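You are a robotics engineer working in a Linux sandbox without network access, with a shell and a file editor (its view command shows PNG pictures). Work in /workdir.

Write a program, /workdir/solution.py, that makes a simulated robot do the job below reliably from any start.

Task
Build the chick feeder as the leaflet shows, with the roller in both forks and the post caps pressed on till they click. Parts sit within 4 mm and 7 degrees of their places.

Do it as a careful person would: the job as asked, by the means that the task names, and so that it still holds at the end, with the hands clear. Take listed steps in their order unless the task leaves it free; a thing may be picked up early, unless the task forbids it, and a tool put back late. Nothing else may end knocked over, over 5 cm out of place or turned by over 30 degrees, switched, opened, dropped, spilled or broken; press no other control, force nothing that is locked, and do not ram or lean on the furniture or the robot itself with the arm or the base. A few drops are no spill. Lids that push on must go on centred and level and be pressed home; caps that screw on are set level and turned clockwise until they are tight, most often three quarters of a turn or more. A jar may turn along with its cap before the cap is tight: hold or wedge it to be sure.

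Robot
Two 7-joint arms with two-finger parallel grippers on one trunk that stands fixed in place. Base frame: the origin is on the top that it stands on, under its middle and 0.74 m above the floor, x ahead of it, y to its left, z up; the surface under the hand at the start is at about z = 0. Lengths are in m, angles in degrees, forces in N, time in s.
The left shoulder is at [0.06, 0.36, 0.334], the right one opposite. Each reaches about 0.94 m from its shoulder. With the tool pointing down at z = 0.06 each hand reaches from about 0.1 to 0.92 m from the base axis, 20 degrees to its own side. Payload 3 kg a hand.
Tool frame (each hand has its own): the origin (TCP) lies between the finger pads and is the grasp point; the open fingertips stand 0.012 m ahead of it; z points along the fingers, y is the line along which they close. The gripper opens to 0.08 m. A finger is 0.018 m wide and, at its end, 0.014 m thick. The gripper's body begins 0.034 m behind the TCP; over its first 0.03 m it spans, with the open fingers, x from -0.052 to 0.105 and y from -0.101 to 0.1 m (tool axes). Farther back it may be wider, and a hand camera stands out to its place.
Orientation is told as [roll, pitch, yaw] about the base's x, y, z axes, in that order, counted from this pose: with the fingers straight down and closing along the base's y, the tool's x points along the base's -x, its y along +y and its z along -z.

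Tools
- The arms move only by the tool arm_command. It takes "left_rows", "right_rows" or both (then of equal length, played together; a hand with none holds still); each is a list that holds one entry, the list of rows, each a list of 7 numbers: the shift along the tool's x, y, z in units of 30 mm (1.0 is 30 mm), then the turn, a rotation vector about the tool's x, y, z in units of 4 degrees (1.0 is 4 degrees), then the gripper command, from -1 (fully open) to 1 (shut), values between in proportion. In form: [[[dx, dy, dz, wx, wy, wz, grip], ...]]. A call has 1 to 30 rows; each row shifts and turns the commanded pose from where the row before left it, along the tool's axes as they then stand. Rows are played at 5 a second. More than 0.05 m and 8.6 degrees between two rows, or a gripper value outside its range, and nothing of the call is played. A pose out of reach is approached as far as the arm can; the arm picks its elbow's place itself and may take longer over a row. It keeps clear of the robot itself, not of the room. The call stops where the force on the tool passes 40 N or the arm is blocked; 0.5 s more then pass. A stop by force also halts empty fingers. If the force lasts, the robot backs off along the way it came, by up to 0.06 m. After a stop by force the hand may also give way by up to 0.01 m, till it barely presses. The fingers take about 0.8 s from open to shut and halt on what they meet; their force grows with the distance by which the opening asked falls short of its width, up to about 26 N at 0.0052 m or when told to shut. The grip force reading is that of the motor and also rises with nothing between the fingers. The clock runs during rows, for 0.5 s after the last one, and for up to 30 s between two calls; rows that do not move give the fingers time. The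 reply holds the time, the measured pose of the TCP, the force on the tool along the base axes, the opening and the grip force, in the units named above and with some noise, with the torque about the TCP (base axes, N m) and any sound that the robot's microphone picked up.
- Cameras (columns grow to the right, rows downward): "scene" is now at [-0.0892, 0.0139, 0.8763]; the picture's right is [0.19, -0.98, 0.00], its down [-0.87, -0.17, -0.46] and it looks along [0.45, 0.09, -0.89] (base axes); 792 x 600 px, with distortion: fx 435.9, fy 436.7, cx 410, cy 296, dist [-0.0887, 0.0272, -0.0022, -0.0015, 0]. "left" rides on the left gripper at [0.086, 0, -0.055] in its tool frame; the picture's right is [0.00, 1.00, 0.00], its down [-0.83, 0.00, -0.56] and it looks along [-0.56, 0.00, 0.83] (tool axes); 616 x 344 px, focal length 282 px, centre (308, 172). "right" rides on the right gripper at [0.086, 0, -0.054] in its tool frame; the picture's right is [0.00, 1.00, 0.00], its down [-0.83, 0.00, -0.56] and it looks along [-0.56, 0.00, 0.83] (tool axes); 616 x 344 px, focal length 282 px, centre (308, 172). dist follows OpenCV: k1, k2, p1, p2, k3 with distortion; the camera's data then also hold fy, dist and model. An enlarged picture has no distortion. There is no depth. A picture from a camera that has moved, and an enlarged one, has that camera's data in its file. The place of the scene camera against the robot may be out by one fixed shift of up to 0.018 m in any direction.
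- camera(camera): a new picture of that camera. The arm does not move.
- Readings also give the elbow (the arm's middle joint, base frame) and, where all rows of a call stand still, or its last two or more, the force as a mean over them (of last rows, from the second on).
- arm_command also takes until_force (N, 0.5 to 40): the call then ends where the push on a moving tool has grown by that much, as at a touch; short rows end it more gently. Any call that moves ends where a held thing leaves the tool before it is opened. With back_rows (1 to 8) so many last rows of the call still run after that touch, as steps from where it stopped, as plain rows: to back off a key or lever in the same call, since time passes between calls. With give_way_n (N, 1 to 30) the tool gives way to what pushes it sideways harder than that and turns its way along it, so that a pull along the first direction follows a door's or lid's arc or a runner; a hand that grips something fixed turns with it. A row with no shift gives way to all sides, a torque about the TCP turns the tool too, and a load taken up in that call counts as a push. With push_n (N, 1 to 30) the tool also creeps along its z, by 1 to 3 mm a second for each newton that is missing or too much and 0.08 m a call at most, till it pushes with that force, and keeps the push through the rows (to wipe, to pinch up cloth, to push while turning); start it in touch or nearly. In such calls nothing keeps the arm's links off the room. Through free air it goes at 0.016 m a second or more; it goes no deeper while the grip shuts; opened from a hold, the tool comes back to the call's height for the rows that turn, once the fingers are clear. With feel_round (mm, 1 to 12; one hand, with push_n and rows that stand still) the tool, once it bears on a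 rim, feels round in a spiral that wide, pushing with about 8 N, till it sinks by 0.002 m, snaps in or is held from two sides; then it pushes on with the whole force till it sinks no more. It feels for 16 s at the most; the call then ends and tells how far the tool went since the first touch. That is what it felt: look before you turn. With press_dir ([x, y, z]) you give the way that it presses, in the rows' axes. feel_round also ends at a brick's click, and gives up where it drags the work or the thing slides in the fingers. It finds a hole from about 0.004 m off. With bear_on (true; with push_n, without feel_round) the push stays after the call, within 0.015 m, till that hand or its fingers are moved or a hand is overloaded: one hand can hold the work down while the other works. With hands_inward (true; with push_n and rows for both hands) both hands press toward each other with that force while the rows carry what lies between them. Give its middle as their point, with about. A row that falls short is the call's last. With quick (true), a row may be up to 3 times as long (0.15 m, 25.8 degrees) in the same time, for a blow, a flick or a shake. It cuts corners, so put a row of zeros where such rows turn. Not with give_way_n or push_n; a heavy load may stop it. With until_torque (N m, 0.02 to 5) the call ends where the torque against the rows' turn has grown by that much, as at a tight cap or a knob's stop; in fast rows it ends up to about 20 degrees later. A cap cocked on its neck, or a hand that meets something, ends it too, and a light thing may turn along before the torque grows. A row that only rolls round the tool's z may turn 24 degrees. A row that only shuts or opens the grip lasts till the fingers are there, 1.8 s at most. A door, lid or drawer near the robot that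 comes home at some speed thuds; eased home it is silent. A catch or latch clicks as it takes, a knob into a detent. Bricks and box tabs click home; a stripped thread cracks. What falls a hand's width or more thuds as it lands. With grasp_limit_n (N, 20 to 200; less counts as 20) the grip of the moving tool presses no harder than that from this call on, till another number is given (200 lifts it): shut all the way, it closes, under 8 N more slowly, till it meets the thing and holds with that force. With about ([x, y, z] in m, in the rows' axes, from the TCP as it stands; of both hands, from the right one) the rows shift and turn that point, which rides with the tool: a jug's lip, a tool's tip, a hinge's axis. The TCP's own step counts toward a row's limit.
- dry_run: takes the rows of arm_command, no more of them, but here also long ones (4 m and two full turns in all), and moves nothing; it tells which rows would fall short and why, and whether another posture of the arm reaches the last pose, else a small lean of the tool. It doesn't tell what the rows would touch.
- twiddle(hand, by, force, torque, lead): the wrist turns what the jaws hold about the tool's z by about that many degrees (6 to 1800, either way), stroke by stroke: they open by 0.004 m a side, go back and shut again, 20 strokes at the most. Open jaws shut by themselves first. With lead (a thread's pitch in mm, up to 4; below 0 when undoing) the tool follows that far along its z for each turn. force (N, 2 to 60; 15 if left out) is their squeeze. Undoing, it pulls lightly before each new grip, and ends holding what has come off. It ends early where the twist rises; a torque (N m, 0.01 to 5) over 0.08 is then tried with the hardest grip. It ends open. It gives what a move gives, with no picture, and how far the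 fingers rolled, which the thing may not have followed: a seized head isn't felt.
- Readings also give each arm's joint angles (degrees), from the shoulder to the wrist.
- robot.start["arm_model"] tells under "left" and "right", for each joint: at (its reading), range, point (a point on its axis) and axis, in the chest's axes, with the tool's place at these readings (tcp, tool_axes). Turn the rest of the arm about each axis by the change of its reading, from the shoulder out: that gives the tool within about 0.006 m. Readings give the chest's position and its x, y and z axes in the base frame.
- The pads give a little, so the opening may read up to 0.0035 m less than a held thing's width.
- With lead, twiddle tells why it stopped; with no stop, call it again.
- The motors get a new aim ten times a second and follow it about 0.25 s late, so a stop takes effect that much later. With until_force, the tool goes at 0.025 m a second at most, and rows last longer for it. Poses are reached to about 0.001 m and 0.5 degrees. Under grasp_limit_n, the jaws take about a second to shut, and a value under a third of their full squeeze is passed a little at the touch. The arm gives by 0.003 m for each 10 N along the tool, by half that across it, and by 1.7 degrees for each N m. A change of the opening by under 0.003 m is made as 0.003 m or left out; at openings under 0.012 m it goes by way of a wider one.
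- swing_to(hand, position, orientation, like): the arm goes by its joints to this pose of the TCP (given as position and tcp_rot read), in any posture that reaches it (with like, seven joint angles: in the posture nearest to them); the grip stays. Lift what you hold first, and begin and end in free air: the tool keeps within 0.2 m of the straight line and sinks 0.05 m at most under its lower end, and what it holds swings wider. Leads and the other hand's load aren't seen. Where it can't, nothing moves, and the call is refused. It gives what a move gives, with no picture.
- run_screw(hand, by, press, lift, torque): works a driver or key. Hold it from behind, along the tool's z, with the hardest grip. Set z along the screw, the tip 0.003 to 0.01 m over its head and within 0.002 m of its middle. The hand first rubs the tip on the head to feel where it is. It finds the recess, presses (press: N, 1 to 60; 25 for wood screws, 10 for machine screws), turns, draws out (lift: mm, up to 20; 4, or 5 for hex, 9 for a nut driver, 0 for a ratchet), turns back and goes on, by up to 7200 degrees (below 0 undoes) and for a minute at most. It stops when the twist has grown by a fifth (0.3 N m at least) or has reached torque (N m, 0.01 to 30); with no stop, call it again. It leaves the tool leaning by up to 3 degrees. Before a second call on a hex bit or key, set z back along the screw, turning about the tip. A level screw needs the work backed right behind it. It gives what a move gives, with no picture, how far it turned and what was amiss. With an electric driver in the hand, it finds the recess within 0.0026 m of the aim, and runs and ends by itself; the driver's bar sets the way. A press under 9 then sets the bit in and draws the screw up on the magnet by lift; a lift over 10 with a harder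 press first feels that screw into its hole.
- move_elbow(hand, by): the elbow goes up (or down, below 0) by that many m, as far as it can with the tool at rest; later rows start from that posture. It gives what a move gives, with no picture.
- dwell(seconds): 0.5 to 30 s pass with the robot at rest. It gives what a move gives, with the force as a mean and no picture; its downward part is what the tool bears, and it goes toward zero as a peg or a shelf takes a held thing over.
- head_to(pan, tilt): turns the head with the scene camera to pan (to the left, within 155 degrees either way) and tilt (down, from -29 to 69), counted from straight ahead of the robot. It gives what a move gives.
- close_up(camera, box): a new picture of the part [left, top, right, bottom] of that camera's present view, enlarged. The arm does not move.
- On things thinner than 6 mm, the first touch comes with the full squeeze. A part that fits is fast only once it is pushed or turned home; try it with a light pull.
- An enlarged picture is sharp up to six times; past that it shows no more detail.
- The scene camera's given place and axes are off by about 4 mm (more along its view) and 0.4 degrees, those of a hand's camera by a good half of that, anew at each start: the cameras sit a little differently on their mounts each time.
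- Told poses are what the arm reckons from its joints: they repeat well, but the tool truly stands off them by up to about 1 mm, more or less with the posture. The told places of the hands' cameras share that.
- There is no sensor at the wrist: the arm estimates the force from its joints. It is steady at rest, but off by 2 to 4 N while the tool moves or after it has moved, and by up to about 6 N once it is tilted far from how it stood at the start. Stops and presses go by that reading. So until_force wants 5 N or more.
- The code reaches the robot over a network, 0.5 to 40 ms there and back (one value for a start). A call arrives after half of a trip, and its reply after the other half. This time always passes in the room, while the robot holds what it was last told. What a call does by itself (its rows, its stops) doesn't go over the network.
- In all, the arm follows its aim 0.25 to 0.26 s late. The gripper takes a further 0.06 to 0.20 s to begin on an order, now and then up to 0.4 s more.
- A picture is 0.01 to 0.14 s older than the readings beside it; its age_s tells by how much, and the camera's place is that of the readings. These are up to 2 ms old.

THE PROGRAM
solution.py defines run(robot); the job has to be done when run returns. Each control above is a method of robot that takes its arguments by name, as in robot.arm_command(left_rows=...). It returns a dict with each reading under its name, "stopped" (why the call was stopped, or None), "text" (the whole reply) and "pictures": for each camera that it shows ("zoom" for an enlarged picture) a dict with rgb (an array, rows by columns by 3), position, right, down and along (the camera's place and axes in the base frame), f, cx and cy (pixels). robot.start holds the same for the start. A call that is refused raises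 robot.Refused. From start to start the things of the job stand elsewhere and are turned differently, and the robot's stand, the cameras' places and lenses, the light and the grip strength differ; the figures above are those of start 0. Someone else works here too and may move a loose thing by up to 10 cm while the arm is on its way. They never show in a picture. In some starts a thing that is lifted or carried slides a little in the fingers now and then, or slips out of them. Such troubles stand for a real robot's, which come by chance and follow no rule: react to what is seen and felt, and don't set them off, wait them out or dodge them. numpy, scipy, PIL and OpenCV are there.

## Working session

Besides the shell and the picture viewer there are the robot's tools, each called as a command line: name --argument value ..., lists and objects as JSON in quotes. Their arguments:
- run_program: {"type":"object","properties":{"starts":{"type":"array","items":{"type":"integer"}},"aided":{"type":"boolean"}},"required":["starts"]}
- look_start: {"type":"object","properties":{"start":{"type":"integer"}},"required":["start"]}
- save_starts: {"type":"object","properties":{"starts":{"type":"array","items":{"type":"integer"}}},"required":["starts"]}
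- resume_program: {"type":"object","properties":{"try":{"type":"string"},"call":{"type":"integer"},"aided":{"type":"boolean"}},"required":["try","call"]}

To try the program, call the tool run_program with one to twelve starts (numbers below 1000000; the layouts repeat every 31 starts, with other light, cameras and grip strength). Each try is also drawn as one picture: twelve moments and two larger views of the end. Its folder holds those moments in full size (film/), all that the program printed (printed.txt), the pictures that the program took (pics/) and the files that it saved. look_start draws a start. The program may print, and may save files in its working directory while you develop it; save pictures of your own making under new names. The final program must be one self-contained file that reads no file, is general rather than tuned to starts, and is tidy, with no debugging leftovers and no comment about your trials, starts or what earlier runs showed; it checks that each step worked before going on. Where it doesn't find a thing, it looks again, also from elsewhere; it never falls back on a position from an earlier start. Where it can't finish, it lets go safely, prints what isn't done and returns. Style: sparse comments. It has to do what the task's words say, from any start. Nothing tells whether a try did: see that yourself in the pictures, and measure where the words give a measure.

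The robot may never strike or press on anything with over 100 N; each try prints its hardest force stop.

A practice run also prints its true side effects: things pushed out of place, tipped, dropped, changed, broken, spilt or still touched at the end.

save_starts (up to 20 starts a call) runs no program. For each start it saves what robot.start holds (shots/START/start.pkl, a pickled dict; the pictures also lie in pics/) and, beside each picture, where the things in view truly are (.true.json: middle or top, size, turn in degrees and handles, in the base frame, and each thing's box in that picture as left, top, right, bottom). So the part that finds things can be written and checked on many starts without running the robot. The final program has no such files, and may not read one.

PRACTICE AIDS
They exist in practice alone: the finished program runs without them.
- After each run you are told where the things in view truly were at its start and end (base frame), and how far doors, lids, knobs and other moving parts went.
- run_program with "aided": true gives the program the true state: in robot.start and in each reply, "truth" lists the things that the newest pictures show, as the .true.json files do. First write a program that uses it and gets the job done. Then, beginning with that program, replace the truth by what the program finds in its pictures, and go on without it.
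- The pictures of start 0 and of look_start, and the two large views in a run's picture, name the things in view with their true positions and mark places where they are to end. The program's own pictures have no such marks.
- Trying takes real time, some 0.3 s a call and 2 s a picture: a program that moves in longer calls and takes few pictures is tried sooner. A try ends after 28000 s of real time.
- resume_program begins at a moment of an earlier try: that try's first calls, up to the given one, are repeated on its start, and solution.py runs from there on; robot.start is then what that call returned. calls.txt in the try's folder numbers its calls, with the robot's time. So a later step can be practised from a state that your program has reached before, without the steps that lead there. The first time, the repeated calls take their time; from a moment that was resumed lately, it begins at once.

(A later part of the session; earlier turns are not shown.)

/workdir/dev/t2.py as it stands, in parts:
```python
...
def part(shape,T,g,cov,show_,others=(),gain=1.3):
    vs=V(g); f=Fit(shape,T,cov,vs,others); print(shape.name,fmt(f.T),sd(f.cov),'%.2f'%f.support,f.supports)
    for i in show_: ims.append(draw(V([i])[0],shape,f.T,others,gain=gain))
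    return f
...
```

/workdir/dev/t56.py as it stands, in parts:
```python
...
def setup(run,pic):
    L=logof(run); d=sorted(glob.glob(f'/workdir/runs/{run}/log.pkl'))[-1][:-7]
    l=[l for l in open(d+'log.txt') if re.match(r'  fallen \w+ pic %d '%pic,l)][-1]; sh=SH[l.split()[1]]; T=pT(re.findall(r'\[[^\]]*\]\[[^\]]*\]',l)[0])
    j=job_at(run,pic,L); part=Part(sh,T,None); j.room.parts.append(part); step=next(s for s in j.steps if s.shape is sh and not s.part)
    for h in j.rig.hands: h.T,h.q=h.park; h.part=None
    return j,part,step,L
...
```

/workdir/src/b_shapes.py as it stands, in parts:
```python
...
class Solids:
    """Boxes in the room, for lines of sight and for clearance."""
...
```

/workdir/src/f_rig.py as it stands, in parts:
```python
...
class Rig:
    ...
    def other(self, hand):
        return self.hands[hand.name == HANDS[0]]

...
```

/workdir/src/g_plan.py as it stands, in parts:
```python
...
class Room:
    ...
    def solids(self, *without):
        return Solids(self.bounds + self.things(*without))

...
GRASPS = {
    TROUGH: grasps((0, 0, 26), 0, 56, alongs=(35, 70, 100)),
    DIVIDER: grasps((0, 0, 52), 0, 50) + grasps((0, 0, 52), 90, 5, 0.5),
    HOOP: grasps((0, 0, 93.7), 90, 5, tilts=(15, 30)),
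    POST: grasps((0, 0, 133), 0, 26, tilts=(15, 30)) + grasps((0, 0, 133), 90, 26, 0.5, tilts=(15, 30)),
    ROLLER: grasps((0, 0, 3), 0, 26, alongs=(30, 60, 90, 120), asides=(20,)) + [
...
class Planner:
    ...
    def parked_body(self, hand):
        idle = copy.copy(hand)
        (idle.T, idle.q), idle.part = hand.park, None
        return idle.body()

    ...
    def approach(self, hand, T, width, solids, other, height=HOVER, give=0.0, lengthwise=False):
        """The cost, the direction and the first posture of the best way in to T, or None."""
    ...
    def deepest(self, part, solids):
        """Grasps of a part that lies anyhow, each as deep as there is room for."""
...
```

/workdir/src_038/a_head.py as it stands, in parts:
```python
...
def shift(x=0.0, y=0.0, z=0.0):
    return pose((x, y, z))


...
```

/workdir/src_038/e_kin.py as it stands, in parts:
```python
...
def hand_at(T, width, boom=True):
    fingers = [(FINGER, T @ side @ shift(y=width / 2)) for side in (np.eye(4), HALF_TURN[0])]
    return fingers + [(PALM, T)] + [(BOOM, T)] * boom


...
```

```bash
cd /workdir; cat src/f_rig.py; cat dev/t56.py; cat dev/dbg.py; cat dev/xd.py dev/xs2.py /tmp/dc.py; cat dev/s.sh dev/d.sh dev/res.sh
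```

```text
# ---------------------------------------------------------------- the robot

OPEN = 0.08
FINEST = np.array([MM] * 3 + [0.5 * DEG] * 3)


class Dropped(Trouble):
    """The part has left the fingers."""


class Refusal(Trouble):
    """The robot will not make a move."""


def numbers(array):
    return np.asarray(array, float).tolist()


def raised(T, height, way=UP):
    return shift(*(way * height)) @ T


class Hand:
    """One arm. T is where its tool is, aim where it was told to be, hold the part's pose in the tool's frame."""

    def __init__(self, name, arm):
        self.name, self.arm = name, arm
        self.grip, self.way, self.homes = -1.0, UP, []
        self.part = self.hold = self.held_width = self.way_out = None
        high = pose((0.45, arm.point[0, 1], 0.6)) @ POINTING_DOWN
        options = arm.postures(high)
        self.park = high, options[arm.strain(options).argmin()]

    def read(self, reply):
        def value(key):
            return np.array(reply[f"{self.name}_{key}"], float)

        self.T = pose(value("position")) @ spin(*value("tcp_rot")) @ POINTING_DOWN
        self.q, self.force = value("joint angles"), value("wrist_force")
        self.width = float(value("gripper_width"))

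    def empty(self):
        return self.width < self.held_width - min(self.held_width / 2, 6 * MM)

    def load(self):
        return [(self.part.shape, self.hold)] if self.part else []

    def blocks(self):
        """The hand and the arm as boxes that block a view."""
        return hand_at(self.T, self.width) + [(KNUCKLE, shift(*ball)) for ball in self.arm.place(self.q[None])[1][0]]

    def body(self):
        """Middles and radii of balls round the whole arm, its hand and what it holds."""
        middles, radii = beads(hand_at(np.eye(4), self.width) + self.load())
        return np.vstack([self.arm.place(self.q[None])[1][0], carry(self.T, middles)]), np.r_[self.arm.radius, radii]


class Rig:
    """Moves the hands and takes pictures."""

    def __init__(self, robot):
        self.robot, self.mounts, self.balance, self.heard = robot, Mounts(), {}, ""
        start = robot.start
        chest = pose(start["chest position"], np.array(start["chest axes"]).T)
        self.hands = [Hand(name, Arm(start["arm_model"][name], chest)) for name in HANDS]
        self.trunk = [(MAST, np.eye(4))] + [(FOOT, shift(*hand.arm.point[0, :2])) for hand in self.hands]
        self.note(start)
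        for hand in self.hands:
            hand.aim = hand.T
            hand.lens = carry(inverse(hand.T), start["pictures"][hand.name]["position"])

    def note(self, reply):
        for hand in self.hands:
            hand.read(reply)
        self.heard += str(reply.get("heard") or "")
        return reply

    def clicked(self):
        return "snap" in self.heard or "click" in self.heard

    def other(self, hand):
        return self.hands[hand.name == HANDS[0]]

    def moved(self, hand, reply, aim):
        self.note(reply)
        hand.aim = hand.T if aim is None or reply["stopped"] else aim
        if hand.part and hand.empty():
            raise Dropped(f"the {hand.part.shape.name} slipped out of the fingers")
        return reply["stopped"]

    def glide(self, hand, target, step=0.025, **options):
        """A straight move. Tells why it was stopped, if it was."""
        distance, angle = apart(hand.aim, target)
        count = int(np.clip(np.ceil(max(distance / step, angle / min(7.0, 300 * step))), 1, 30))
        rows, T, delta = [], hand.aim, offset(hand.aim, target) / count
        for _ in range(count):
            local = delta.reshape(2, 3) @ T[:3, :3]
            rows.append(numbers([*local[0] / 0.03, *local[1] / (4 * DEG), hand.grip]))
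            T = nudged(T, delta)
        reply = self.robot.arm_command(**{f"{hand.name}_rows": [rows]}, **options)
        return self.moved(hand, reply, target)

    def go(self, hand, target, **options):
        """A straight move through free air, which has to arrive."""
        stopped = self.glide(hand, target, **options)
        distance, angle = apart(hand.T, target)
        if distance > 2 * MM or angle > 1.5:
            hand.aim = hand.T
        if distance > 8 * MM or angle > 4:
            raise (Trouble if stopped else Refusal)(f"the {hand.name} hand fell short by {distance / MM:.0f} mm")

    def trim(self, hand, target, point=(0, 0, 0)):
        """Brings a point of the tool as near to its place at the target as the arm's finest steps allow."""
        for _ in range(3):
            delta = np.rint(offset(hand.T, target) / FINEST * 0.9) * FINEST
            delta[:3] = 0
            delta[:3] = np.rint((carry(target, point) - carry(nudged(hand.T, delta), point)) / MM * 0.95) * MM
            if not delta.any() or self.glide(hand, nudged(hand.aim, delta), step=0.01):
                return

    def feel(self, hand, **options):
        """Presses straight down from where the tool is."""
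        down = numbers(-UP @ hand.T[:3, :3])
        rows = [[0.0] * 6 + [hand.grip]] * 5
        return self.moved(hand, self.robot.arm_command(**{f"{hand.name}_rows": [rows]}, press_dir=down, **options), None)

    def jaws(self, hand, width):
        grip = float(np.clip(1 - 2 * width / OPEN, -1, 1))
        if grip != hand.grip:
            hand.grip = grip
            self.note(self.robot.arm_command(**{f"{hand.name}_rows": [[[0.0] * 6 + [grip]] * 2]}))

    def swing(self, hand, T, q):
        angles = Rotation.from_matrix((T @ inverse(POINTING_DOWN))[:3, :3]).as_euler("xyz", degrees=True)
        try:
            reply = self.robot.swing_to(hand=hand.name, position=numbers(T[:3, 3]), orientation=numbers(angles),
                                        like=numbers(q))
        except self.robot.Refused as refusal:
            raise Refusal(f"the {hand.name} arm cannot swing there: {refusal}")
        if self.moved(hand, reply, T):
            raise Trouble(f"the {hand.name} arm was stopped on its way")

    def view(self, picture, camera):
        blockers = list(self.trunk)
        for hand in self.hands:
            if camera == hand.name:
                blockers += hand_at(hand.T, hand.width, boom=False)
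                picture = dict(picture, position=carry(hand.T, hand.lens))  # the tool's reading is the finer one
            else:
                blockers += hand.blocks()
        return View(picture, camera, self.mounts.mend[camera], blockers, self.balance.get(camera, 1.0))

    def look(self, camera):
        return self.view(self.robot.camera(camera=camera)["pictures"][camera], camera)

    def zoom(self, frame):
        return self.view(self.robot.close_up(camera="scene", box=[int(e) for e in frame])["pictures"]["zoom"], "scene")

    def overview(self):
        """The whole table from the head, put together from enlarged pictures."""
        self.head = self.look("scene")
        view = copy.copy(self.head)
        width, height = view.size * 0.4
        far, near = np.clip(view.project([(0.72, 0, 0), (-0.05, 0, 0)])[0][:, 1], 0, view.size[1])
        frames = [(left, top, left + width, top + height)
                  for top in (far, near - height) for left in np.linspace(0, view.size[0] - width, 3)]
        view.sharpen([self.zoom(frame) for frame in frames], 2.5)
        return view

    def close_up(self, points):
        """An enlarged picture of these points from the head."""
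        camera = self.head
        pixels = camera.project(points)[0]
        half = np.maximum(np.ptp(pixels, axis=0) / 2 + 12, camera.size / 12)
        half = min((half / camera.size).max(), 0.5) * camera.size
        middle = np.clip((pixels.min(0) + pixels.max(0)) / 2, half, camera.size - half)
        return self.zoom([*(middle - half), *(middle + half)])
from fall import *
import time
def setup(run,pic):
    L=logof(run); d=sorted(glob.glob(f'/workdir/runs/{run}/log.pkl'))[-1][:-7]
    l=[l for l in open(d+'log.txt') if re.match(r'  fallen \w+ pic %d '%pic,l)][-1]; sh=SH[l.split()[1]]; T=pT(re.findall(r'\[[^\]]*\]\[[^\]]*\]',l)[0])
    j=job_at(run,pic,L); part=Part(sh,T,None); j.room.parts.append(part); step=next(s for s in j.steps if s.shape is sh and not s.part)
    for h in j.rig.hands: h.T,h.q=h.park; h.part=None
    return j,part,step,L
def show_(pl): return '%s %.1f %s'%(pl.hand.name,pl.cost,fmt(pl.grasp.T@POINTING_DOWN))
if __name__=='__main__':
  ims=[]
  for a in sys.argv[1:]:
    run,pic=a.split(':'); j,part,step,L=setup(run,int(pic)); P=j.planner; t=time.time()
    G=list(P.deepest(part,j.room.solids())); n=[sum(bool(P.approach(h,part.T@g.T,g.opening,j.room.solids(),P.parked_body(j.rig.other(h)))) for g in G) for h in j.rig.hands]
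    M=[]; _m=P.meeting; P.meeting=lambda *a:(M.append(_m(*a)),M[-1])[1]
    pl=P.plan(part,j.seats(step),step.hover) or P.relay(part,j.seats(step),step.hover)
    print(a,part.shape.name,fmt(part.T),'grasps',len(G),n,'meet',[m and round(m[0],1) for m in M],'\n    ',pl and show_(pl),pl and pl.then and show_(pl.then),'%.1fs'%(time.time()-t))
    v=viewof(L[int(pic)-1]); im=draw(v,part.shape,part.T)
    for s,T in j.room.fixed:
        s2=Shape('x',s.boxes,edges=[e for b in s.boxes for e in box_edges(b)]); im=draw(v,s2,T,im=im,col=(255,255,0))
    ims.append(crop(v,im,part.middle,0.15,(330,250)))
  show(ims,3,0.9)


import pickle,time,traceback
LOG=[]; TXT=open('log.txt','w'); STATE={}
def say(*a): print(*a,file=TXT,flush=True)
def f3(v,k=1000,n=1): return '['+' '.join('%.*f'%(n,x*k) for x in v)+']'
def fT(T): return f3(T[:3,3])+f3(Rotation.from_matrix(T[:3,:3]).as_euler('xyz',degrees=True),1)
def fd(A,B): d=offset(A,B); return f3(d[:3],1000,2)+f3(d[3:],1/DEG,2)
class Spy:
    def __init__(s,robot): s.r=robot; s.start=robot.start; s.Refused=robot.Refused; s.n=0; s.t=0
    def __getattr__(s,name):
        f=getattr(s.r,name)
        def call(**kw):
            s.n+=1
            try: r=f(**kw)
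            except s.r.Refused as e: say('  #%d REFUSED'%s.n,name,kw if name!='arm_command' else '',e); raise
            s.t=r.get('time_s',s.t); job=STATE['job']
            if name in('camera','close_up'):
                p=list(r['pictures'].values())[0]; q=dict(p); q['jpg']=cv2.imencode('.png',q.pop('rgb'),[cv2.IMWRITE_PNG_COMPRESSION,1])[1]
                hs={h.name:h for h in job.rig.hands}
                if kw['camera'] in hs: q['position']=carry(hs[kw['camera']].T,hs[kw['camera']].lens)
                LOG.append(dict(q,cam=kw['camera'],tag=STATE.get('tag',''),truth=r.get('truth'),call=s.n,mend=dict(job.rig.mounts.mend),balance=dict(job.rig.balance),
                    hands={h.name:(h.T.copy(),h.width,h.q,h.part and h.part.shape.name,h.hold) for h in job.rig.hands},
                    base=job.room and job.room.base,parts=job.room and [(p.shape.name,p.T,p.built,p.held) for p in job.room.parts]))
                STATE['truth']=r.get('truth')
            elif name in('arm_command','swing_to'):
                h=kw.get('hand') or ('left' if 'left_rows' in kw else 'right'); opt={k:v for k,v in kw.items() if not k.endswith('rows') and k not in('hand','position','orientation','like','press_dir')}
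                ex=[l for l in r['text'].split('\n') if not l.startswith(('left_','right_','chest','head','time_s','stopped','right joints','left joints','truth'))]
                if name=='swing_to':
                    d=np.abs(np.array(r[h+'_joint angles'])-kw['like']).max()
                    if d>8: ex.append('posture off %.0f: %s vs %s'%(d,r[h+'_joint angles'],np.round(kw['like'])))
                if r['stopped'] or opt or ex: say('  #%d t=%.0f %s %s'%(s.n,s.t,name[:5],h[0]),opt,f3(r[h+'_position']),'F',r[h+'_wrist_force'],'w',r[h+'_gripper_width'],(r['stopped'] or '')[:100],str(ex)[:260] if ex else '')
            return r
        return call
def wrap(cls,name,before=None,after=None):
    f=getattr(cls,name)
    def g(self,*a,**k):
        if before: before(self,*a,**k)
        r=f(self,*a,**k)
        if after: after(self,r,*a,**k)
        return r
    setattr(cls,name,g)
def tag(t): STATE['tag']=t
def true_of(shape,T):
    names={'trough':'feed trough','hoop':'wire hoop','divider':'trough divider','post':'forked post','roller':'guard roller','cap':'post cap','base':'feeder base'}
    c=carry(T,(0,0,.048) if shape is HOOP else shape.middle); xs=[x for x in STATE.get('truth') or [] if x['name']==names[shape.name]]
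    if not xs: return ''
    x=min(xs,key=lambda x:np.linalg.norm(x['centre']-c)); return 'err%s tilt %s'%(f3(c-x['centre']),x['tilt'])
def plan_text(pl):
    g=pl.grasp; return '%s %s cost %.1f tool %s part %s'%(pl.part.shape.name,pl.hand.name,pl.cost,fT(g.T@POINTING_DOWN),fT(pl.part.T))
wrap(Job,'pick',lambda j,pl:(tag('pick '+pl.part.shape.name),say('#%d t=%.0f PICK'%(j.rig.robot.n,j.rig.robot.t),plan_text(pl))),lambda j,r,pl:say('  held',f3([pl.hand.width]),'hold vs nominal',fd(inverse(pl.grasp.shut),pl.hand.hold)))
wrap(Job,'sight',lambda j,h,p,*a,**k:STATE.update(was=p.T),lambda j,r,h,p,*a,**k:say('  sight pic',len(LOG)-1,'%.2f %.2f'%(r.supports[-1],r.lengthwise),fd(STATE['was'],p.T),true_of(p.shape,p.T)))
FITS=[]
wrap(Fit,'__init__',None,lambda f,r,*a,**k:(FITS.append(f),len(FITS)>20 and FITS.pop(0)))
wrap(Job,'in_fingers',lambda *a:FITS.clear(),lambda j,r,*a:STATE.update(fit=r,fits=list(FITS)))
def after_measure(j,_,h,step,*a,**k):
    fit=STATE['fit']; T=h.T@h.hold; say('  measure pic',len(LOG)-len(fit.supports),'sup',f3(fit.supports,1,2),f3([f.support for f in STATE['fits']],100,0),'dhold',fd(h.T@STATE['was'],T),'vs seat',fd(j.seat(step,T),T),'dbase',f3(offset(STATE['b'],j.room.base)[:3],1000,2),true_of(step.shape,T))
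wrap(Job,'measure',lambda j,h,step,*a,**k:(tag('measure '+step.shape.name),STATE.update(was=h.hold,b=j.room.base)),after_measure)
wrap(Job,'lower',None,lambda j,r,h,step,*a,**k:say('  lower ->%.1f (entry %.0f)'%(j.height(h,step)*1000,step.entry*1000),r))
wrap(Job,'build',None,lambda j,r,step:step.part and say('  BUILT',step.shape.name,'%.2f'%FITS[-1].support,fd(j.seat(step,step.part.T),step.part.T),true_of(step.shape,step.part.T)))
wrap(Job,'survey',None,lambda j,r:say('SURVEY t=%.0f base'%j.rig.robot.t,fT(j.room.base),[p.shape.name[0] for p in j.room.parts],{c:fT(m) for c,m in j.rig.mounts.mend.items()},[s[0][0] for s in j.rig.mounts.sightings]))
ALL={s.name:s for s in (BASE,TROUGH,DIVIDER,HOOP,POST,ROLLER,CAP,LEAFLET,STAND)}; ALL.update({'rack '+k.name:v for k,v in RACKS.items()}); NAME={v:k for k,v in ALL.items()}
def save_state(j):
    r=j.room; st=dict(low=r.low,high=r.high,base=r.base,fixed=[(NAME.get(s,s.boxes),T) for s,T in r.fixed],parts=[dict(vars(p),shape=p.shape.name,failed=[]) for p in r.parts],
        steps=[r.parts.index(s.part) if s.part else None for s in j.steps],mounts=vars(j.rig.mounts),balance=j.rig.balance,n=j.rig.robot.n,t=j.rig.robot.t,lens=[h.lens for h in j.rig.hands],hands=[(h.aim,h.grip) for h in j.rig.hands])
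    pickle.dump(st,open('state_%d.pkl'%j.rig.robot.n,'wb'))
def load_state(j,st):
    rig=j.rig; j.room=r=Room(rig.trunk,st['low'],st['high']); j.planner=Planner(rig,r); r.base=st['base']; r.fixed=[(ALL[n] if isinstance(n,str) else Shape('fixture',n),T) for n,T in st['fixed']]
    for d in st['parts']:
        p=Part(ALL[d['shape']],d['T'],None); vars(p).update(d,shape=p.shape); p.rest=p.rest[2,3] if isinstance(p.rest,np.ndarray) else p.rest; r.parts.append(p)
    for s,i in zip(j.steps,st['steps']): s.part=None if i is None else r.parts[i]
    vars(rig.mounts).update(st['mounts']); rig.balance=st['balance']; rig.robot.n=st['n']
    for h,(a,g) in zip(rig.hands,st['hands']): h.aim,h.grip=a,g
    for h,l in zip(rig.hands,st['lens']): h.lens=l
    rig.head=rig.look('scene')
wrap(Job,'build',lambda j,step:save_state(j))
wrap(Job,'watch',None,lambda j,r,h,step:say('  watch',len(r),'t=%.0f'%j.rig.robot.t))
wrap(Job,'enter',None,lambda j,r,h,step,a:say('  enter',a,r,'%.1f'%((j.height(h,step)-step.entry)*1000)))
wrap(Job,'fetch',lambda j,p,*a:say('FETCH',p.shape.name,fT(p.T)),lambda j,r,p,*a:say('  fetched',r,fT(p.T)))
wrap(Job,'review',lambda j:tag('review'),lambda j,r:say('  REVIEWED t=%.0f pic %d'%(j.rig.robot.t,len(LOG)),[(p.shape.name,f3(p.T[:3,3],n=0)) for p in j.room.parts if not p.built and p.shape is not HOOP],'missing',[s.name for s in GRASPS if j.missing(s)]))
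_ff=find_fallen
_tu=tumbled
def tumbled(shape,views,*a):
    T,s=_tu(shape,views,*a); say('  tumbled',len(views),'%.2f'%s,fT(T),true_of(shape,T)); return T,s
wrap(Job,'hand_over',lambda j,g,pl:(tag('over '+pl.part.shape.name),say('#%d t=%.0f OVER'%(j.rig.robot.n,j.rig.robot.t),plan_text(pl))),lambda j,r,g,pl:say('  handed over',f3([pl.hand.width]),'hold vs nominal',fd(inverse(pl.grasp.shut),pl.hand.hold)))
wrap(Planner,'relay',lambda *a:STATE.update(cpu=time.process_time()),lambda p,r,*a:say('  relay',r and '%.1f'%r.cost,'cpu %.1f'%(time.process_time()-STATE['cpu'])))
def find_fallen(shape,views,*a):
    t=time.process_time(); f=_ff(shape,views,*a); f and say('  fallen',shape.name,'pic',len(LOG)-1,'views',len(views),'%.2f'%f.support,f3(f.supports,1,2),fT(f.T),true_of(shape,f.T),'cpu %.1f'%(time.process_time()-t)); return f
wrap(Job,'retrieve',lambda j,p,v:(tag('retrieve '+p.shape.name),j.missing(p.shape) and say('  RETRIEVE',p.shape.name,'pic',len(LOG),fT(p.T),p.rest)))
_init=Trouble.__init__
def _ti(self,*a): _init(self,*a); say('  !!',type(self).__name__,*a)
Trouble.__init__=_ti
_Jinit=Job.__init__
def _ji(self,robot): STATE['job']=self; _Jinit(self,robot)
Job.__init__=_ji
_run=run
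def run(robot):
    spy=Spy(robot); t=time.time()
    if 'RESUMES' in globals():
        spy.start=dict(robot.start,**robot.dwell(seconds=0.5)); spy.start['pictures']={n:dict(position=(0,0,0)) for n in HANDS}
        STATE['resume']=R=min(RESUMES,key=lambda R:abs(R['t']-spy.start['time_s'])/300+sum(np.linalg.norm(a[:3,3]-spy.start[n+'_position']) for n,(a,g) in zip(HANDS,R['hands']))*10); R['n']+=1
    try: _run(spy)
    except Exception: say(traceback.format_exc()); print(traceback.format_exc()[-70:])
    finally:
        pickle.dump(LOG,open('log.pkl','wb')); say('END t=%.0f calls %d real %.0f cpu %.0f'%(spy.t,spy.n,time.time()-t,time.process_time()))

# drop test: opens the jaws part of the way through a carry
DROPS={}; RNG=[]
_carry=Job.carry_to
def _c(self,hand,seats,height):
    sh=hand.part.shape; STATE['key']=sum(bool(s.part) for s in self.steps); n=DROPS.get(STATE['key'],0)
    if not RNG: RNG.append(np.random.default_rng(int(abs(self.room.base[0,3])*1e6)))
    if n<DROP_COUNT.get(sh.name,0) and height>0.0401: STATE['drop']=True
    try: return _carry(self,hand,seats,height)
    finally: STATE['drop']=False
Job.carry_to=_c
_sw=Rig.swing
def _s(self,hand,T,q):
    if STATE.get('drop') and hand.part:
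        STATE['drop']=False; sh=hand.part.shape; DROPS[STATE['key']]=DROPS.get(STATE['key'],0)+1
        f=RNG[0].uniform(0.1,0.8); q2=hand.q+f*(q-hand.q); _sw(self,hand,hand.arm.place(q2[None])[0][0],q2)
        say('  DROP',sh.name,'%.2f'%f,fT(hand.T@hand.hold)); self.jaws(hand,hand.width+0.006); self.robot.dwell(seconds=1); self.jaws(hand,0)
        raise Dropped('test drop')
    return _sw(self,hand,T,q)
Rig.swing=_s
RESTARTS=5

# short job with one part of most kinds
_complete=Job.complete; GAVE=set()
def _cs(self,step):
    i=self.steps.index(step)
    if i not in KEEP or step.shape in GAVE: return
    try: _complete(self,step)
    except Trouble:
        say('  !! GAVE UP'); GAVE.add(step.shape)
        if step.shape in (POST,TROUGH): raise
        self.lost={}; self.steps=[s for s in self.steps]; step.shape_=step.shape
        self.room.parts=[p for p in self.room.parts if not (p.shape is step.shape and p.rest is None and not p.built)]
        for h in self.by_load(): self.free(h)
        MISS.add(step.shape)
MISS=set(); _missing=Job.missing
Job.missing=lambda self,shape:0 if shape in MISS else _missing(self,shape)
Job.complete=_cs
Job.look_ahead=lambda self:None
RESTARTS=4
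DROP_COUNT={"divider":1,"hoop":1,"cap":1}; KEEP=(0,1,3,7,8,11)
#!/bin/sh
# s.sh RUNPREFIX : short summary of each log of that call
for d in /workdir/runs/$1*/; do echo "== $(basename $d) built $(grep -c BUILT $d/log.txt) snaps $(grep -c snap $d/log.txt) $(tail -1 $d/log.txt)"; grep -E "!!|REFUSED|FETCH|fetched|Error|enter [1-9]|enter . False|thud|missing \['" $d/log.txt | sed 's/^ *//' | cut -c1-${W:-110} | uniq -c | sed 's/^ *1 / /' | head -${N:-10}; done
#!/bin/sh
for d in /workdir/runs/$1*/; do echo "== $(basename $d) built $(grep -c BUILT $d/log.txt) $(tail -1 $d/log.txt)"; grep -E "DROP|fallen|relay|handed|BUILT|!!|FETCH|fetched|Error" $d/log.txt | grep -v "test drop\|Refusal" | sed 's/^ *//' | cut -c1-${W:-150} | uniq -c | sed 's/^ *1 / /' | head -${N:-14}; done
#!/bin/sh
# res.sh "RUN:CALL RUN:CALL ..." [extras] : logging build that goes on from runs/RUN/state_CALL.pkl (picked by the robot's time)
cd /workdir
python3 - $1 > /tmp/blob.py <<'P'
import sys,base64,pickle,re
sts=[]
for a in sys.argv[1:]:
    run,call=a.split(':'); st=pickle.load(open(f'runs/{run}/state_{call}.pkl','rb'))
    st['t']=float(re.search(r'#%s t=(\d+)'%call,open(f'runs/{run}/log.txt').read()).group(1)) if 't' not in st else st['t']; sts.append(st)
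print("\nimport base64\nRESUMES=pickle.loads(base64.b64decode(%r))\nJob.survey=lambda j: load_state(j,STATE['resume'])"%base64.b64encode(pickle.dumps(sts)))
P
shift; dev/build.sh dev/dbg.py /tmp/blob.py "$@"
```

```bash
cd /workdir; cat src_038/*.py > solution.py; python3 -m py_compile solution.py; rm -rf __pycache__; wc -l solution.py; cat src/e_kin.py | sed -n 1,60p; cat dev/off.py dev/fall.py
```

```text
2000 solution.py


# ---------------------------------------------------------------- the arms' geometry

CAMERA = pose((0.0855, 0, -0.0545), np.array([[0, -0.8273, -0.5617], [1, 0, 0], [0, -0.5617, 0.8273]]))
PALM = Shape("palm", [box(22, 103, (-64, -33)), box(32, 103, (-108, -64)), box((-54, -20), 18, (-80, -40)),
                      box(25, 92, (-148, -108)), box(44, 44, (-200, -100))])
BOOM = Shape("boom", [box((74, 110), 17, (-84, -48)), box((20, 80), 8, (-100, -66))])
FINGER = Shape("finger", [box(9, (0, 14), (-9, 12)), box(10, (6, 20), (-20, -9)), box(11, (10, 27), (-34, -20))])
FOOT = Shape("foot", [box((-155, 22), 97, (0, 30)), box((-150, 52), 72, (0, 100)), box((-100, 72), 45, (0, 145))])
MAST = Shape("mast", [box(50, 25, (0, 48)), box(25, 50, (0, 48)), box(39, 39, (0, 80)), box((-130, 76), 27, (75, 116))],
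             rods=[(np.array([0, 0, 0.11]), np.array([-0.17, 0, 0.78]), 20 * MM)])
HEAD = Shape("head", [box((-220, -20), 90, (780, 950))])
KNUCKLE = Shape("knuckle", [box(52, 52, 52)])


def hand_at(T, width, boom=True):
    fingers = [(FINGER, T @ side @ shift(y=width / 2)) for side in (np.eye(4), HALF_TURN[0])]
    return fingers + [(PALM, T)] + [(BOOM, T)] * boom


def beads(placed):
    """Middles and radii of balls that roughly fill the shapes."""
    middles, radii = [], []
    for shape, T in placed:
        for frame, half in shape.blocks:
            counts = np.ceil(half / max(1.3 * half.min(), 12 * MM)).astype(int)
            cells = itertools.product(*((2 * np.arange(n) + 1) / n - 1 for n in counts))
            middles.append(carry(T @ frame, np.array(list(cells)) * half))
            radii.append(np.full(counts.prod(), 0.85 * np.linalg.norm(half / counts)))
    return np.vstack(middles), np.concatenate(radii)


def rolls(axis, angles):
    """Rotations about one axis, or one axis each, by many angles."""
    return Rotation.from_rotvec(axis * np.asarray(angles)[:, None]).as_matrix()


def dot(a, b):
    return (a * b).sum(-1)


def angle_about(axis, u, v):
    return np.arctan2(dot(axis, np.cross(u, v)), dot(u, v) - dot(axis, u) * dot(axis, v))


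def angles_for(axis, u, v, value):
    """The two turns of u about the axis after which u . v has that value; NaN where there are none."""
    fixed = dot(axis, u) * dot(axis, v)
    ratio = (value - fixed) / np.maximum(np.hypot(dot(axis, np.cross(u, v)), dot(u, v) - fixed), 1e-9)
    swing = np.where(np.abs(ratio) <= 1, np.arccos(np.clip(ratio, -1, 1)), np.nan)
    return angle_about(axis, u, v)[:, None] + swing[:, None] * (-1, 1)


class Arm:
    """Forward and inverse kinematics of one arm, with balls that wrap its links. Angles in degrees."""

    def __init__(self, model, chest):
        self.at = np.array(model["at"], float)
        self.low, self.high = np.array(model["range"], float).T
from lg import *
import re
class FakeRobot:
    Refused=Exception
    def __init__(s,st): s.start=st
ALL={s.name:s for s in (BASE,TROUGH,DIVIDER,HOOP,POST,ROLLER,CAP,LEAFLET,STAND)}; ALL.update({'rack '+k.name:v for k,v in RACKS.items()})
def job_at(run,pic,L=None):
    """the job as it stood at that logged picture"""
    L=L or logof(run); e=L[pic]; d=sorted(glob.glob(f'/workdir/runs/{run}/log.pkl'))[-1][:-7]
    calls=sorted(int(re.findall(r'state_(\d+)',f)[0]) for f in glob.glob(d+'state_*.pkl')); c=max([x for x in calls if x<=e['call']] or calls[:1])
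    st=pickle.load(open(d+'state_%d.pkl'%c,'rb'))
    j=Job(FakeRobot(start(0))); rig=j.rig; j.room=r=Room(rig.trunk,st['low'],st['high']); j.planner=Planner(rig,r); r.base=e['base']; r.fixed=[(ALL[n] if isinstance(n,str) else Shape('fixture',n),T) for n,T in st['fixed']]
    for n,T,b,h in e['parts']:
        p=Part(ALL[n],T,None); p.rest=None if b else LOOKS[p.shape].rest[2,3]; p.built,p.held=b,h; r.parts.append(p)
        if b: min((s for s in j.steps if s.shape is p.shape),key=lambda s:apart(r.base@s.place,T)[0]).part=p
    for h in rig.hands:
        h.T,h.width,h.q,n,h.hold=e['hands'][h.name]; h.aim=h.T
        h.part=next((p for p in r.parts if p.held and p.shape.name==n),None)
    vars(rig.mounts).update(st['mounts']); rig.balance=st['balance']
    return j
from off import *
NAMES={'trough':'feed trough','hoop':'wire hoop','divider':'trough divider','post':'forked post','roller':'guard roller','cap':'post cap'}
def pT(s):
    a=[float(x) for x in re.findall(r'-?\d+\.\d+',s)]; return shift(*np.array(a[:3])/1000)@spin(*a[3:6])
def cases(run,most=9):
    d=sorted(glob.glob(f'/workdir/runs/{run}/log.pkl'))[-1][:-7]; L=logof(run); out=[]; txt=open(d+'log.txt').read().split('\n'); fresh=False
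    for i,l in enumerate(txt):
        if 'Dropped' in l or 'Moved' in l: fresh=True
        m=re.match(r'  RETRIEVE (\w+) pic (\d+) (\[.*\]) ',l)
        if not m or not fresh or len(out)>=most: continue
        fresh=False; sh=SH[m[1]]; k=int(m[2]); j=job_at(run,k,L)
        v=viewof(L[k-7]); v.sharpen([viewof(e) for e in L[k-6:k]],2.5); j.anchor(v); v.blockers+=[t for t in j.room.fixed if t[0] is LEAFLET]
        views=[v]
        while k<len(L) and L[k]['tag'].startswith('retrieve') and L[k]['cam']!='scene' and len(views)<4: views.append(viewof(L[k])); k+=1
        tr=[x for e in L[int(m[2])-7:k] for x in e['truth'] or [] if x['name']==NAMES[m[1]]]; last=pT(m[3])
        known=[carry(T,s.middle) for s,T in j.room.things() if s is sh]
        tr=[x for x in tr if all(np.linalg.norm(x['centre']-c)>0.01 for c in known)]
        places=grid(np.arange(0,900,10),np.arange(-900,900,10),np.arange(10,130,10)); places=places[j.room.on_table(places)]
        out.append(dict(run=run,shape=sh,views=views,others=j.room.things(),last=last,truth=tr[-1] if tr else None,places=places,job=j))
    return out
def err(c,T):
    x=c['truth']; return 'none' if x is None else 'err %s tilt %.0f/%s'%(np.round((carry(T,c['shape'].middle)-x['centre'])*1000,1),np.arccos(np.clip(T[2,2],-1,1))/DEG,x['tilt'])
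def crop(v,im,p,r=0.17,size=(330,250)):
    px,d=v.project(p); h=v.f*r/d; M=np.array([[size[0]/2/h,0,0],[0,size[0]/2/h,0]]); M[:,2]=np.array(size)/2-px*size[0]/2/h
    return cv2.warpAffine(im,M,size,flags=cv2.INTER_AREA)
```

run_program --starts '[200,201]'

```text
start 200: the program ran to its end; ended at 551 s after 462 calls; force stops 0; side effects: none; picture: runs/040_start200/film.png
truly, at the start (base frame, m): feed trough middle [0.131, -0.134, 0.02], turned 74.0 degrees; wire hoop middle [0.415, -0.05, 0.052], turned -90.0 degrees; wire hoop middle [0.415, -0.094, 0.052], turned -90.0 degrees; wire hoop middle [0.415, -0.138, 0.052], turned -90.0 degrees; wire hoop middle [0.415, -0.182, 0.052], turned -90.0 degrees; wire hoop middle [0.415, -0.226, 0.052], turned -90.0 degrees; trough divider middle [0.28, -0.05, 0.033], turned -90.0 degrees; forked post middle [0.375, 0.58, 0.076], turned -90.0 degrees; trough divider middle [0.28, -0.1, 0.033], turned -90.0 degrees; forked post middle [0.375, 0.505, 0.076], turned -90.0 degrees; guard roller middle [0.253, 0.259, 0.013], turned -99.0 degrees; post cap middle [0.187, 0.047, 0.009], turned -146.0 degrees; post cap middle [0.253, -0.258, 0.009], turned -18.0 degrees; leaflet middle [0.625, 0.213, 0.133], turned -77.0 degrees; feeder base middle [0.385, 0.19, 0.019], turned -90.0 degrees
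truly, at the end (base frame, m): feed trough middle [0.386, 0.189, 0.051], turned 90.0 degrees; wire hoop middle [0.385, 0.094, 0.064], turned -90.0 degrees; wire hoop middle [0.385, 0.142, 0.064], turned -90.0 degrees; wire hoop middle [0.385, 0.238, 0.064], turned -89.0 degrees; wire hoop middle [0.385, 0.19, 0.064], turned -89.0 degrees; wire hoop middle [0.385, 0.286, 0.064], turned -90.0 degrees; trough divider middle [0.386, 0.165, 0.063], turned -90.0 degrees; forked post middle [0.385, 0.047, 0.087], turned 90.0 degrees; trough divider middle [0.386, 0.213, 0.063], turned -90.0 degrees; forked post middle [0.385, 0.333, 0.087], turned -90.0 degrees; guard roller middle [0.384, 0.191, 0.136], turned -90.0 degrees; post cap middle [0.385, 0.047, 0.16], turned 180.0 degrees; post cap middle [0.385, 0.333, 0.16], turned 0.0 degrees
The feeder is built.

start 201: the program ran to its end; ended at 537 s after 452 calls; force stops 0; side effects: none; picture: runs/040_start201/film.png
truly, at the start (base frame, m): feed trough middle [0.146, -0.172, 0.02], turned 29.0 degrees; wire hoop middle [0.415, -0.35, 0.052], turned -90.0 degrees; wire hoop middle [0.415, -0.394, 0.052], turned -90.0 degrees; wire hoop middle [0.415, -0.438, 0.052], turned -90.0 degrees; wire hoop middle [0.415, -0.482, 0.052], turned -90.0 degrees; wire hoop middle [0.415, -0.526, 0.052], turned -90.0 degrees; trough divider middle [0.28, -0.35, 0.033], turned -90.0 degrees; forked post middle [0.375, 0.28, 0.076], turned -90.0 degrees; trough divider middle [0.28, -0.4, 0.033], turned -90.0 degrees; forked post middle [0.375, 0.205, 0.076], turned -90.0 degrees; guard roller middle [0.172, 0.158, 0.013], turned -102.0 degrees; post cap middle [0.479, -0.591, 0.009], turned -51.0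 degrees; post cap middle [0.604, -0.416, 0.009], turned 118.0 degrees; leaflet middle [0.67, -0.135, 0.133], turned -86.0 degrees; feeder base middle [0.385, -0.11, 0.019], turned -90.0 degrees
truly, at the end (base frame, m): feed trough middle [0.385, -0.111, 0.051], turned 90.0 degrees; wire hoop middle [0.385, -0.012, 0.064], turned -90.0 degrees; wire hoop middle [0.385, -0.206, 0.064], turned -90.0 degrees; wire hoop middle [0.385, -0.158, 0.064], turned -90.0 degrees; wire hoop middle [0.385, -0.11, 0.064], turned 90.0 degrees; wire hoop middle [0.385, -0.062, 0.064], turned -91.0 degrees; trough divider middle [0.385, -0.134, 0.063], turned -90.0 degrees; forked post middle [0.385, 0.033, 0.087], turned -90.0 degrees; trough divider middle [0.385, -0.087, 0.063], turned -90.0 degrees; forked post middle [0.385, -0.253, 0.087], turned -90.0 degrees; guard roller middle [0.385, -0.108, 0.136], turned -90.0 degrees; post cap middle [0.385, -0.253, 0.16], turned 0.0 degrees; post cap middle [0.385, 0.033, 0.16], turned -180.0 degrees
The feeder is built.
```

```bash
cd /workdir/dev; cat > t57.py <<'E'
from t56 import *
for a in sys.argv[1:]:
    run,pic=a.split(':'); j,part,step,L=setup(run,int(pic)); P=j.planner
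    G=list(P.deepest(part,j.room.solids()))
    print(a,part.shape.name,fmt(part.T))
    for g in G:
        ok=[h.name[0] for h in j.rig.hands if P.approach(h,part.T@g.T,g.opening,j.room.solids(),P.parked_body(j.rig.other(h)))]
        best=[]
        for t in GRASPS[part.shape]:
            if t.pushes: continue
            gap=min(Solids(hand_at(a.T @ shift(z=-back), a.opening)).gap(Solids(hand_at(b.T, b.width))) for a, b in itertools.permutations((g,t)) for back in (0, 0.015, 0.04))
            best.append((round(gap*1000,1),round(t.cost,1)))
        print('  ',np.round(g.T[:3,3]*1000),np.round(g.T[:3,2],2),np.round(g.T[:3,1],2),ok,sorted(best)[-1],sorted(b for b in best if b[1]<5)[-1])
E
python3 t57.py 039_start105:38 039_start108:83 039_start108:165
```

```text
039_start105:38 divider [ 298.1 -124.5    2. ] [   1.9  -56.9 -108.1]
   [ 2. -0. 39.] [-0.67 -0.   -0.74] [-0. -1.  0.] ['l', 'r'] (np.float64(-10.6), 10.3) (np.float64(-21.0), 4.6)
   [11. -0. 45.] [-0.45 -0.   -0.89] [-0. -1.  0.] ['l', 'r'] (np.float64(-18.7), 10.3) (np.float64(-32.2), 1.1)
   [ 8.  0. 53.] [-0.84  0.   -0.55] [-0.  1.  0.] ['l', 'r'] (np.float64(-5.0), 10.3) (np.float64(-5.5), 4.6)
   [ 8.  0. 53.] [-0.84  0.   -0.55] [-0. -1.  0.] ['l', 'r'] (np.float64(-5.0), 10.3) (np.float64(-6.2), 4.6)
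   [ 2.  0. 49.] [-0.67 -0.   -0.74] [-0. -1.  0.] ['l', 'r'] (np.float64(-6.9), 10.3) (np.float64(-27.6), 4.6)
   [ 7.  0. 53.] [-0.45 -0.   -0.89] [-0. -1.  0.] ['l', 'r'] (np.float64(-25.2), 10.3) (np.float64(-28.5), 1.1)
039_start108:83 hoop [ 525.8  -167.5     2.42] [ 98.6 -90.   -4.3]
   [ 14. -11.  93.] [-0.87 -0.5   0.  ] [0. 0. 1.] ['l', 'r'] (np.float64(-15.7), 4.6) (np.float64(-15.7), 4.6)
   [ 11. -11.  93.] [-1. -0.  0.] [-0. -0. -1.] ['l', 'r'] (np.float64(-24.0), 4.6) (np.float64(-24.0), 4.6)
   [13. 11. 93.] [-0.97 -0.26  0.  ] [0. 0. 1.] ['l', 'r'] (np.float64(-8.7), 4.6) (np.float64(-8.7), 4.6)
   [11. 11. 93.] [-1. -0.  0.] [-0. -0. -1.] ['l', 'r'] (np.float64(-24.0), 4.6) (np.float64(-24.0), 4.6)
   [13. 11. 93.] [-0.97  0.26  0.  ] [-0. -0. -1.] ['r'] (np.float64(-26.2), 4.6) (np.float64(-26.2), 4.6)
   [14. 11. 93.] [-0.87  0.5   0.  ] [-0. -0. -1.] ['r'] (np.float64(-15.7), 4.6) (np.float64(-15.7), 4.6)
   [11. 31. 83.] [-1. -0.  0.] [-0.    0.7   0.71] ['l', 'r'] (np.float64(-3.8), 1.1) (np.float64(-3.8), 1.1)
   [13. 31. 83.] [-0.97  0.18 -0.18] [ 0.   -0.7  -0.71] ['r'] (np.float64(-20.8), 4.6) (np.float64(-20.8), 4.6)
039_start108:165 cap [ 514.2 -406.9   17. ] [ 90.    0.  157.6]
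   [0. 3. 9.] [-0.   -0.87 -0.5 ] [ 1. -0. -0.] ['r'] (np.float64(-5.0), 24.9) (np.float64(-5.0), 4.6)
   [0. 3. 9.] [ 0.   -0.87 -0.5 ] [-1.  0. -0.] ['r'] (np.float64(-5.0), 24.9) (np.float64(-7.9), 4.6)
```

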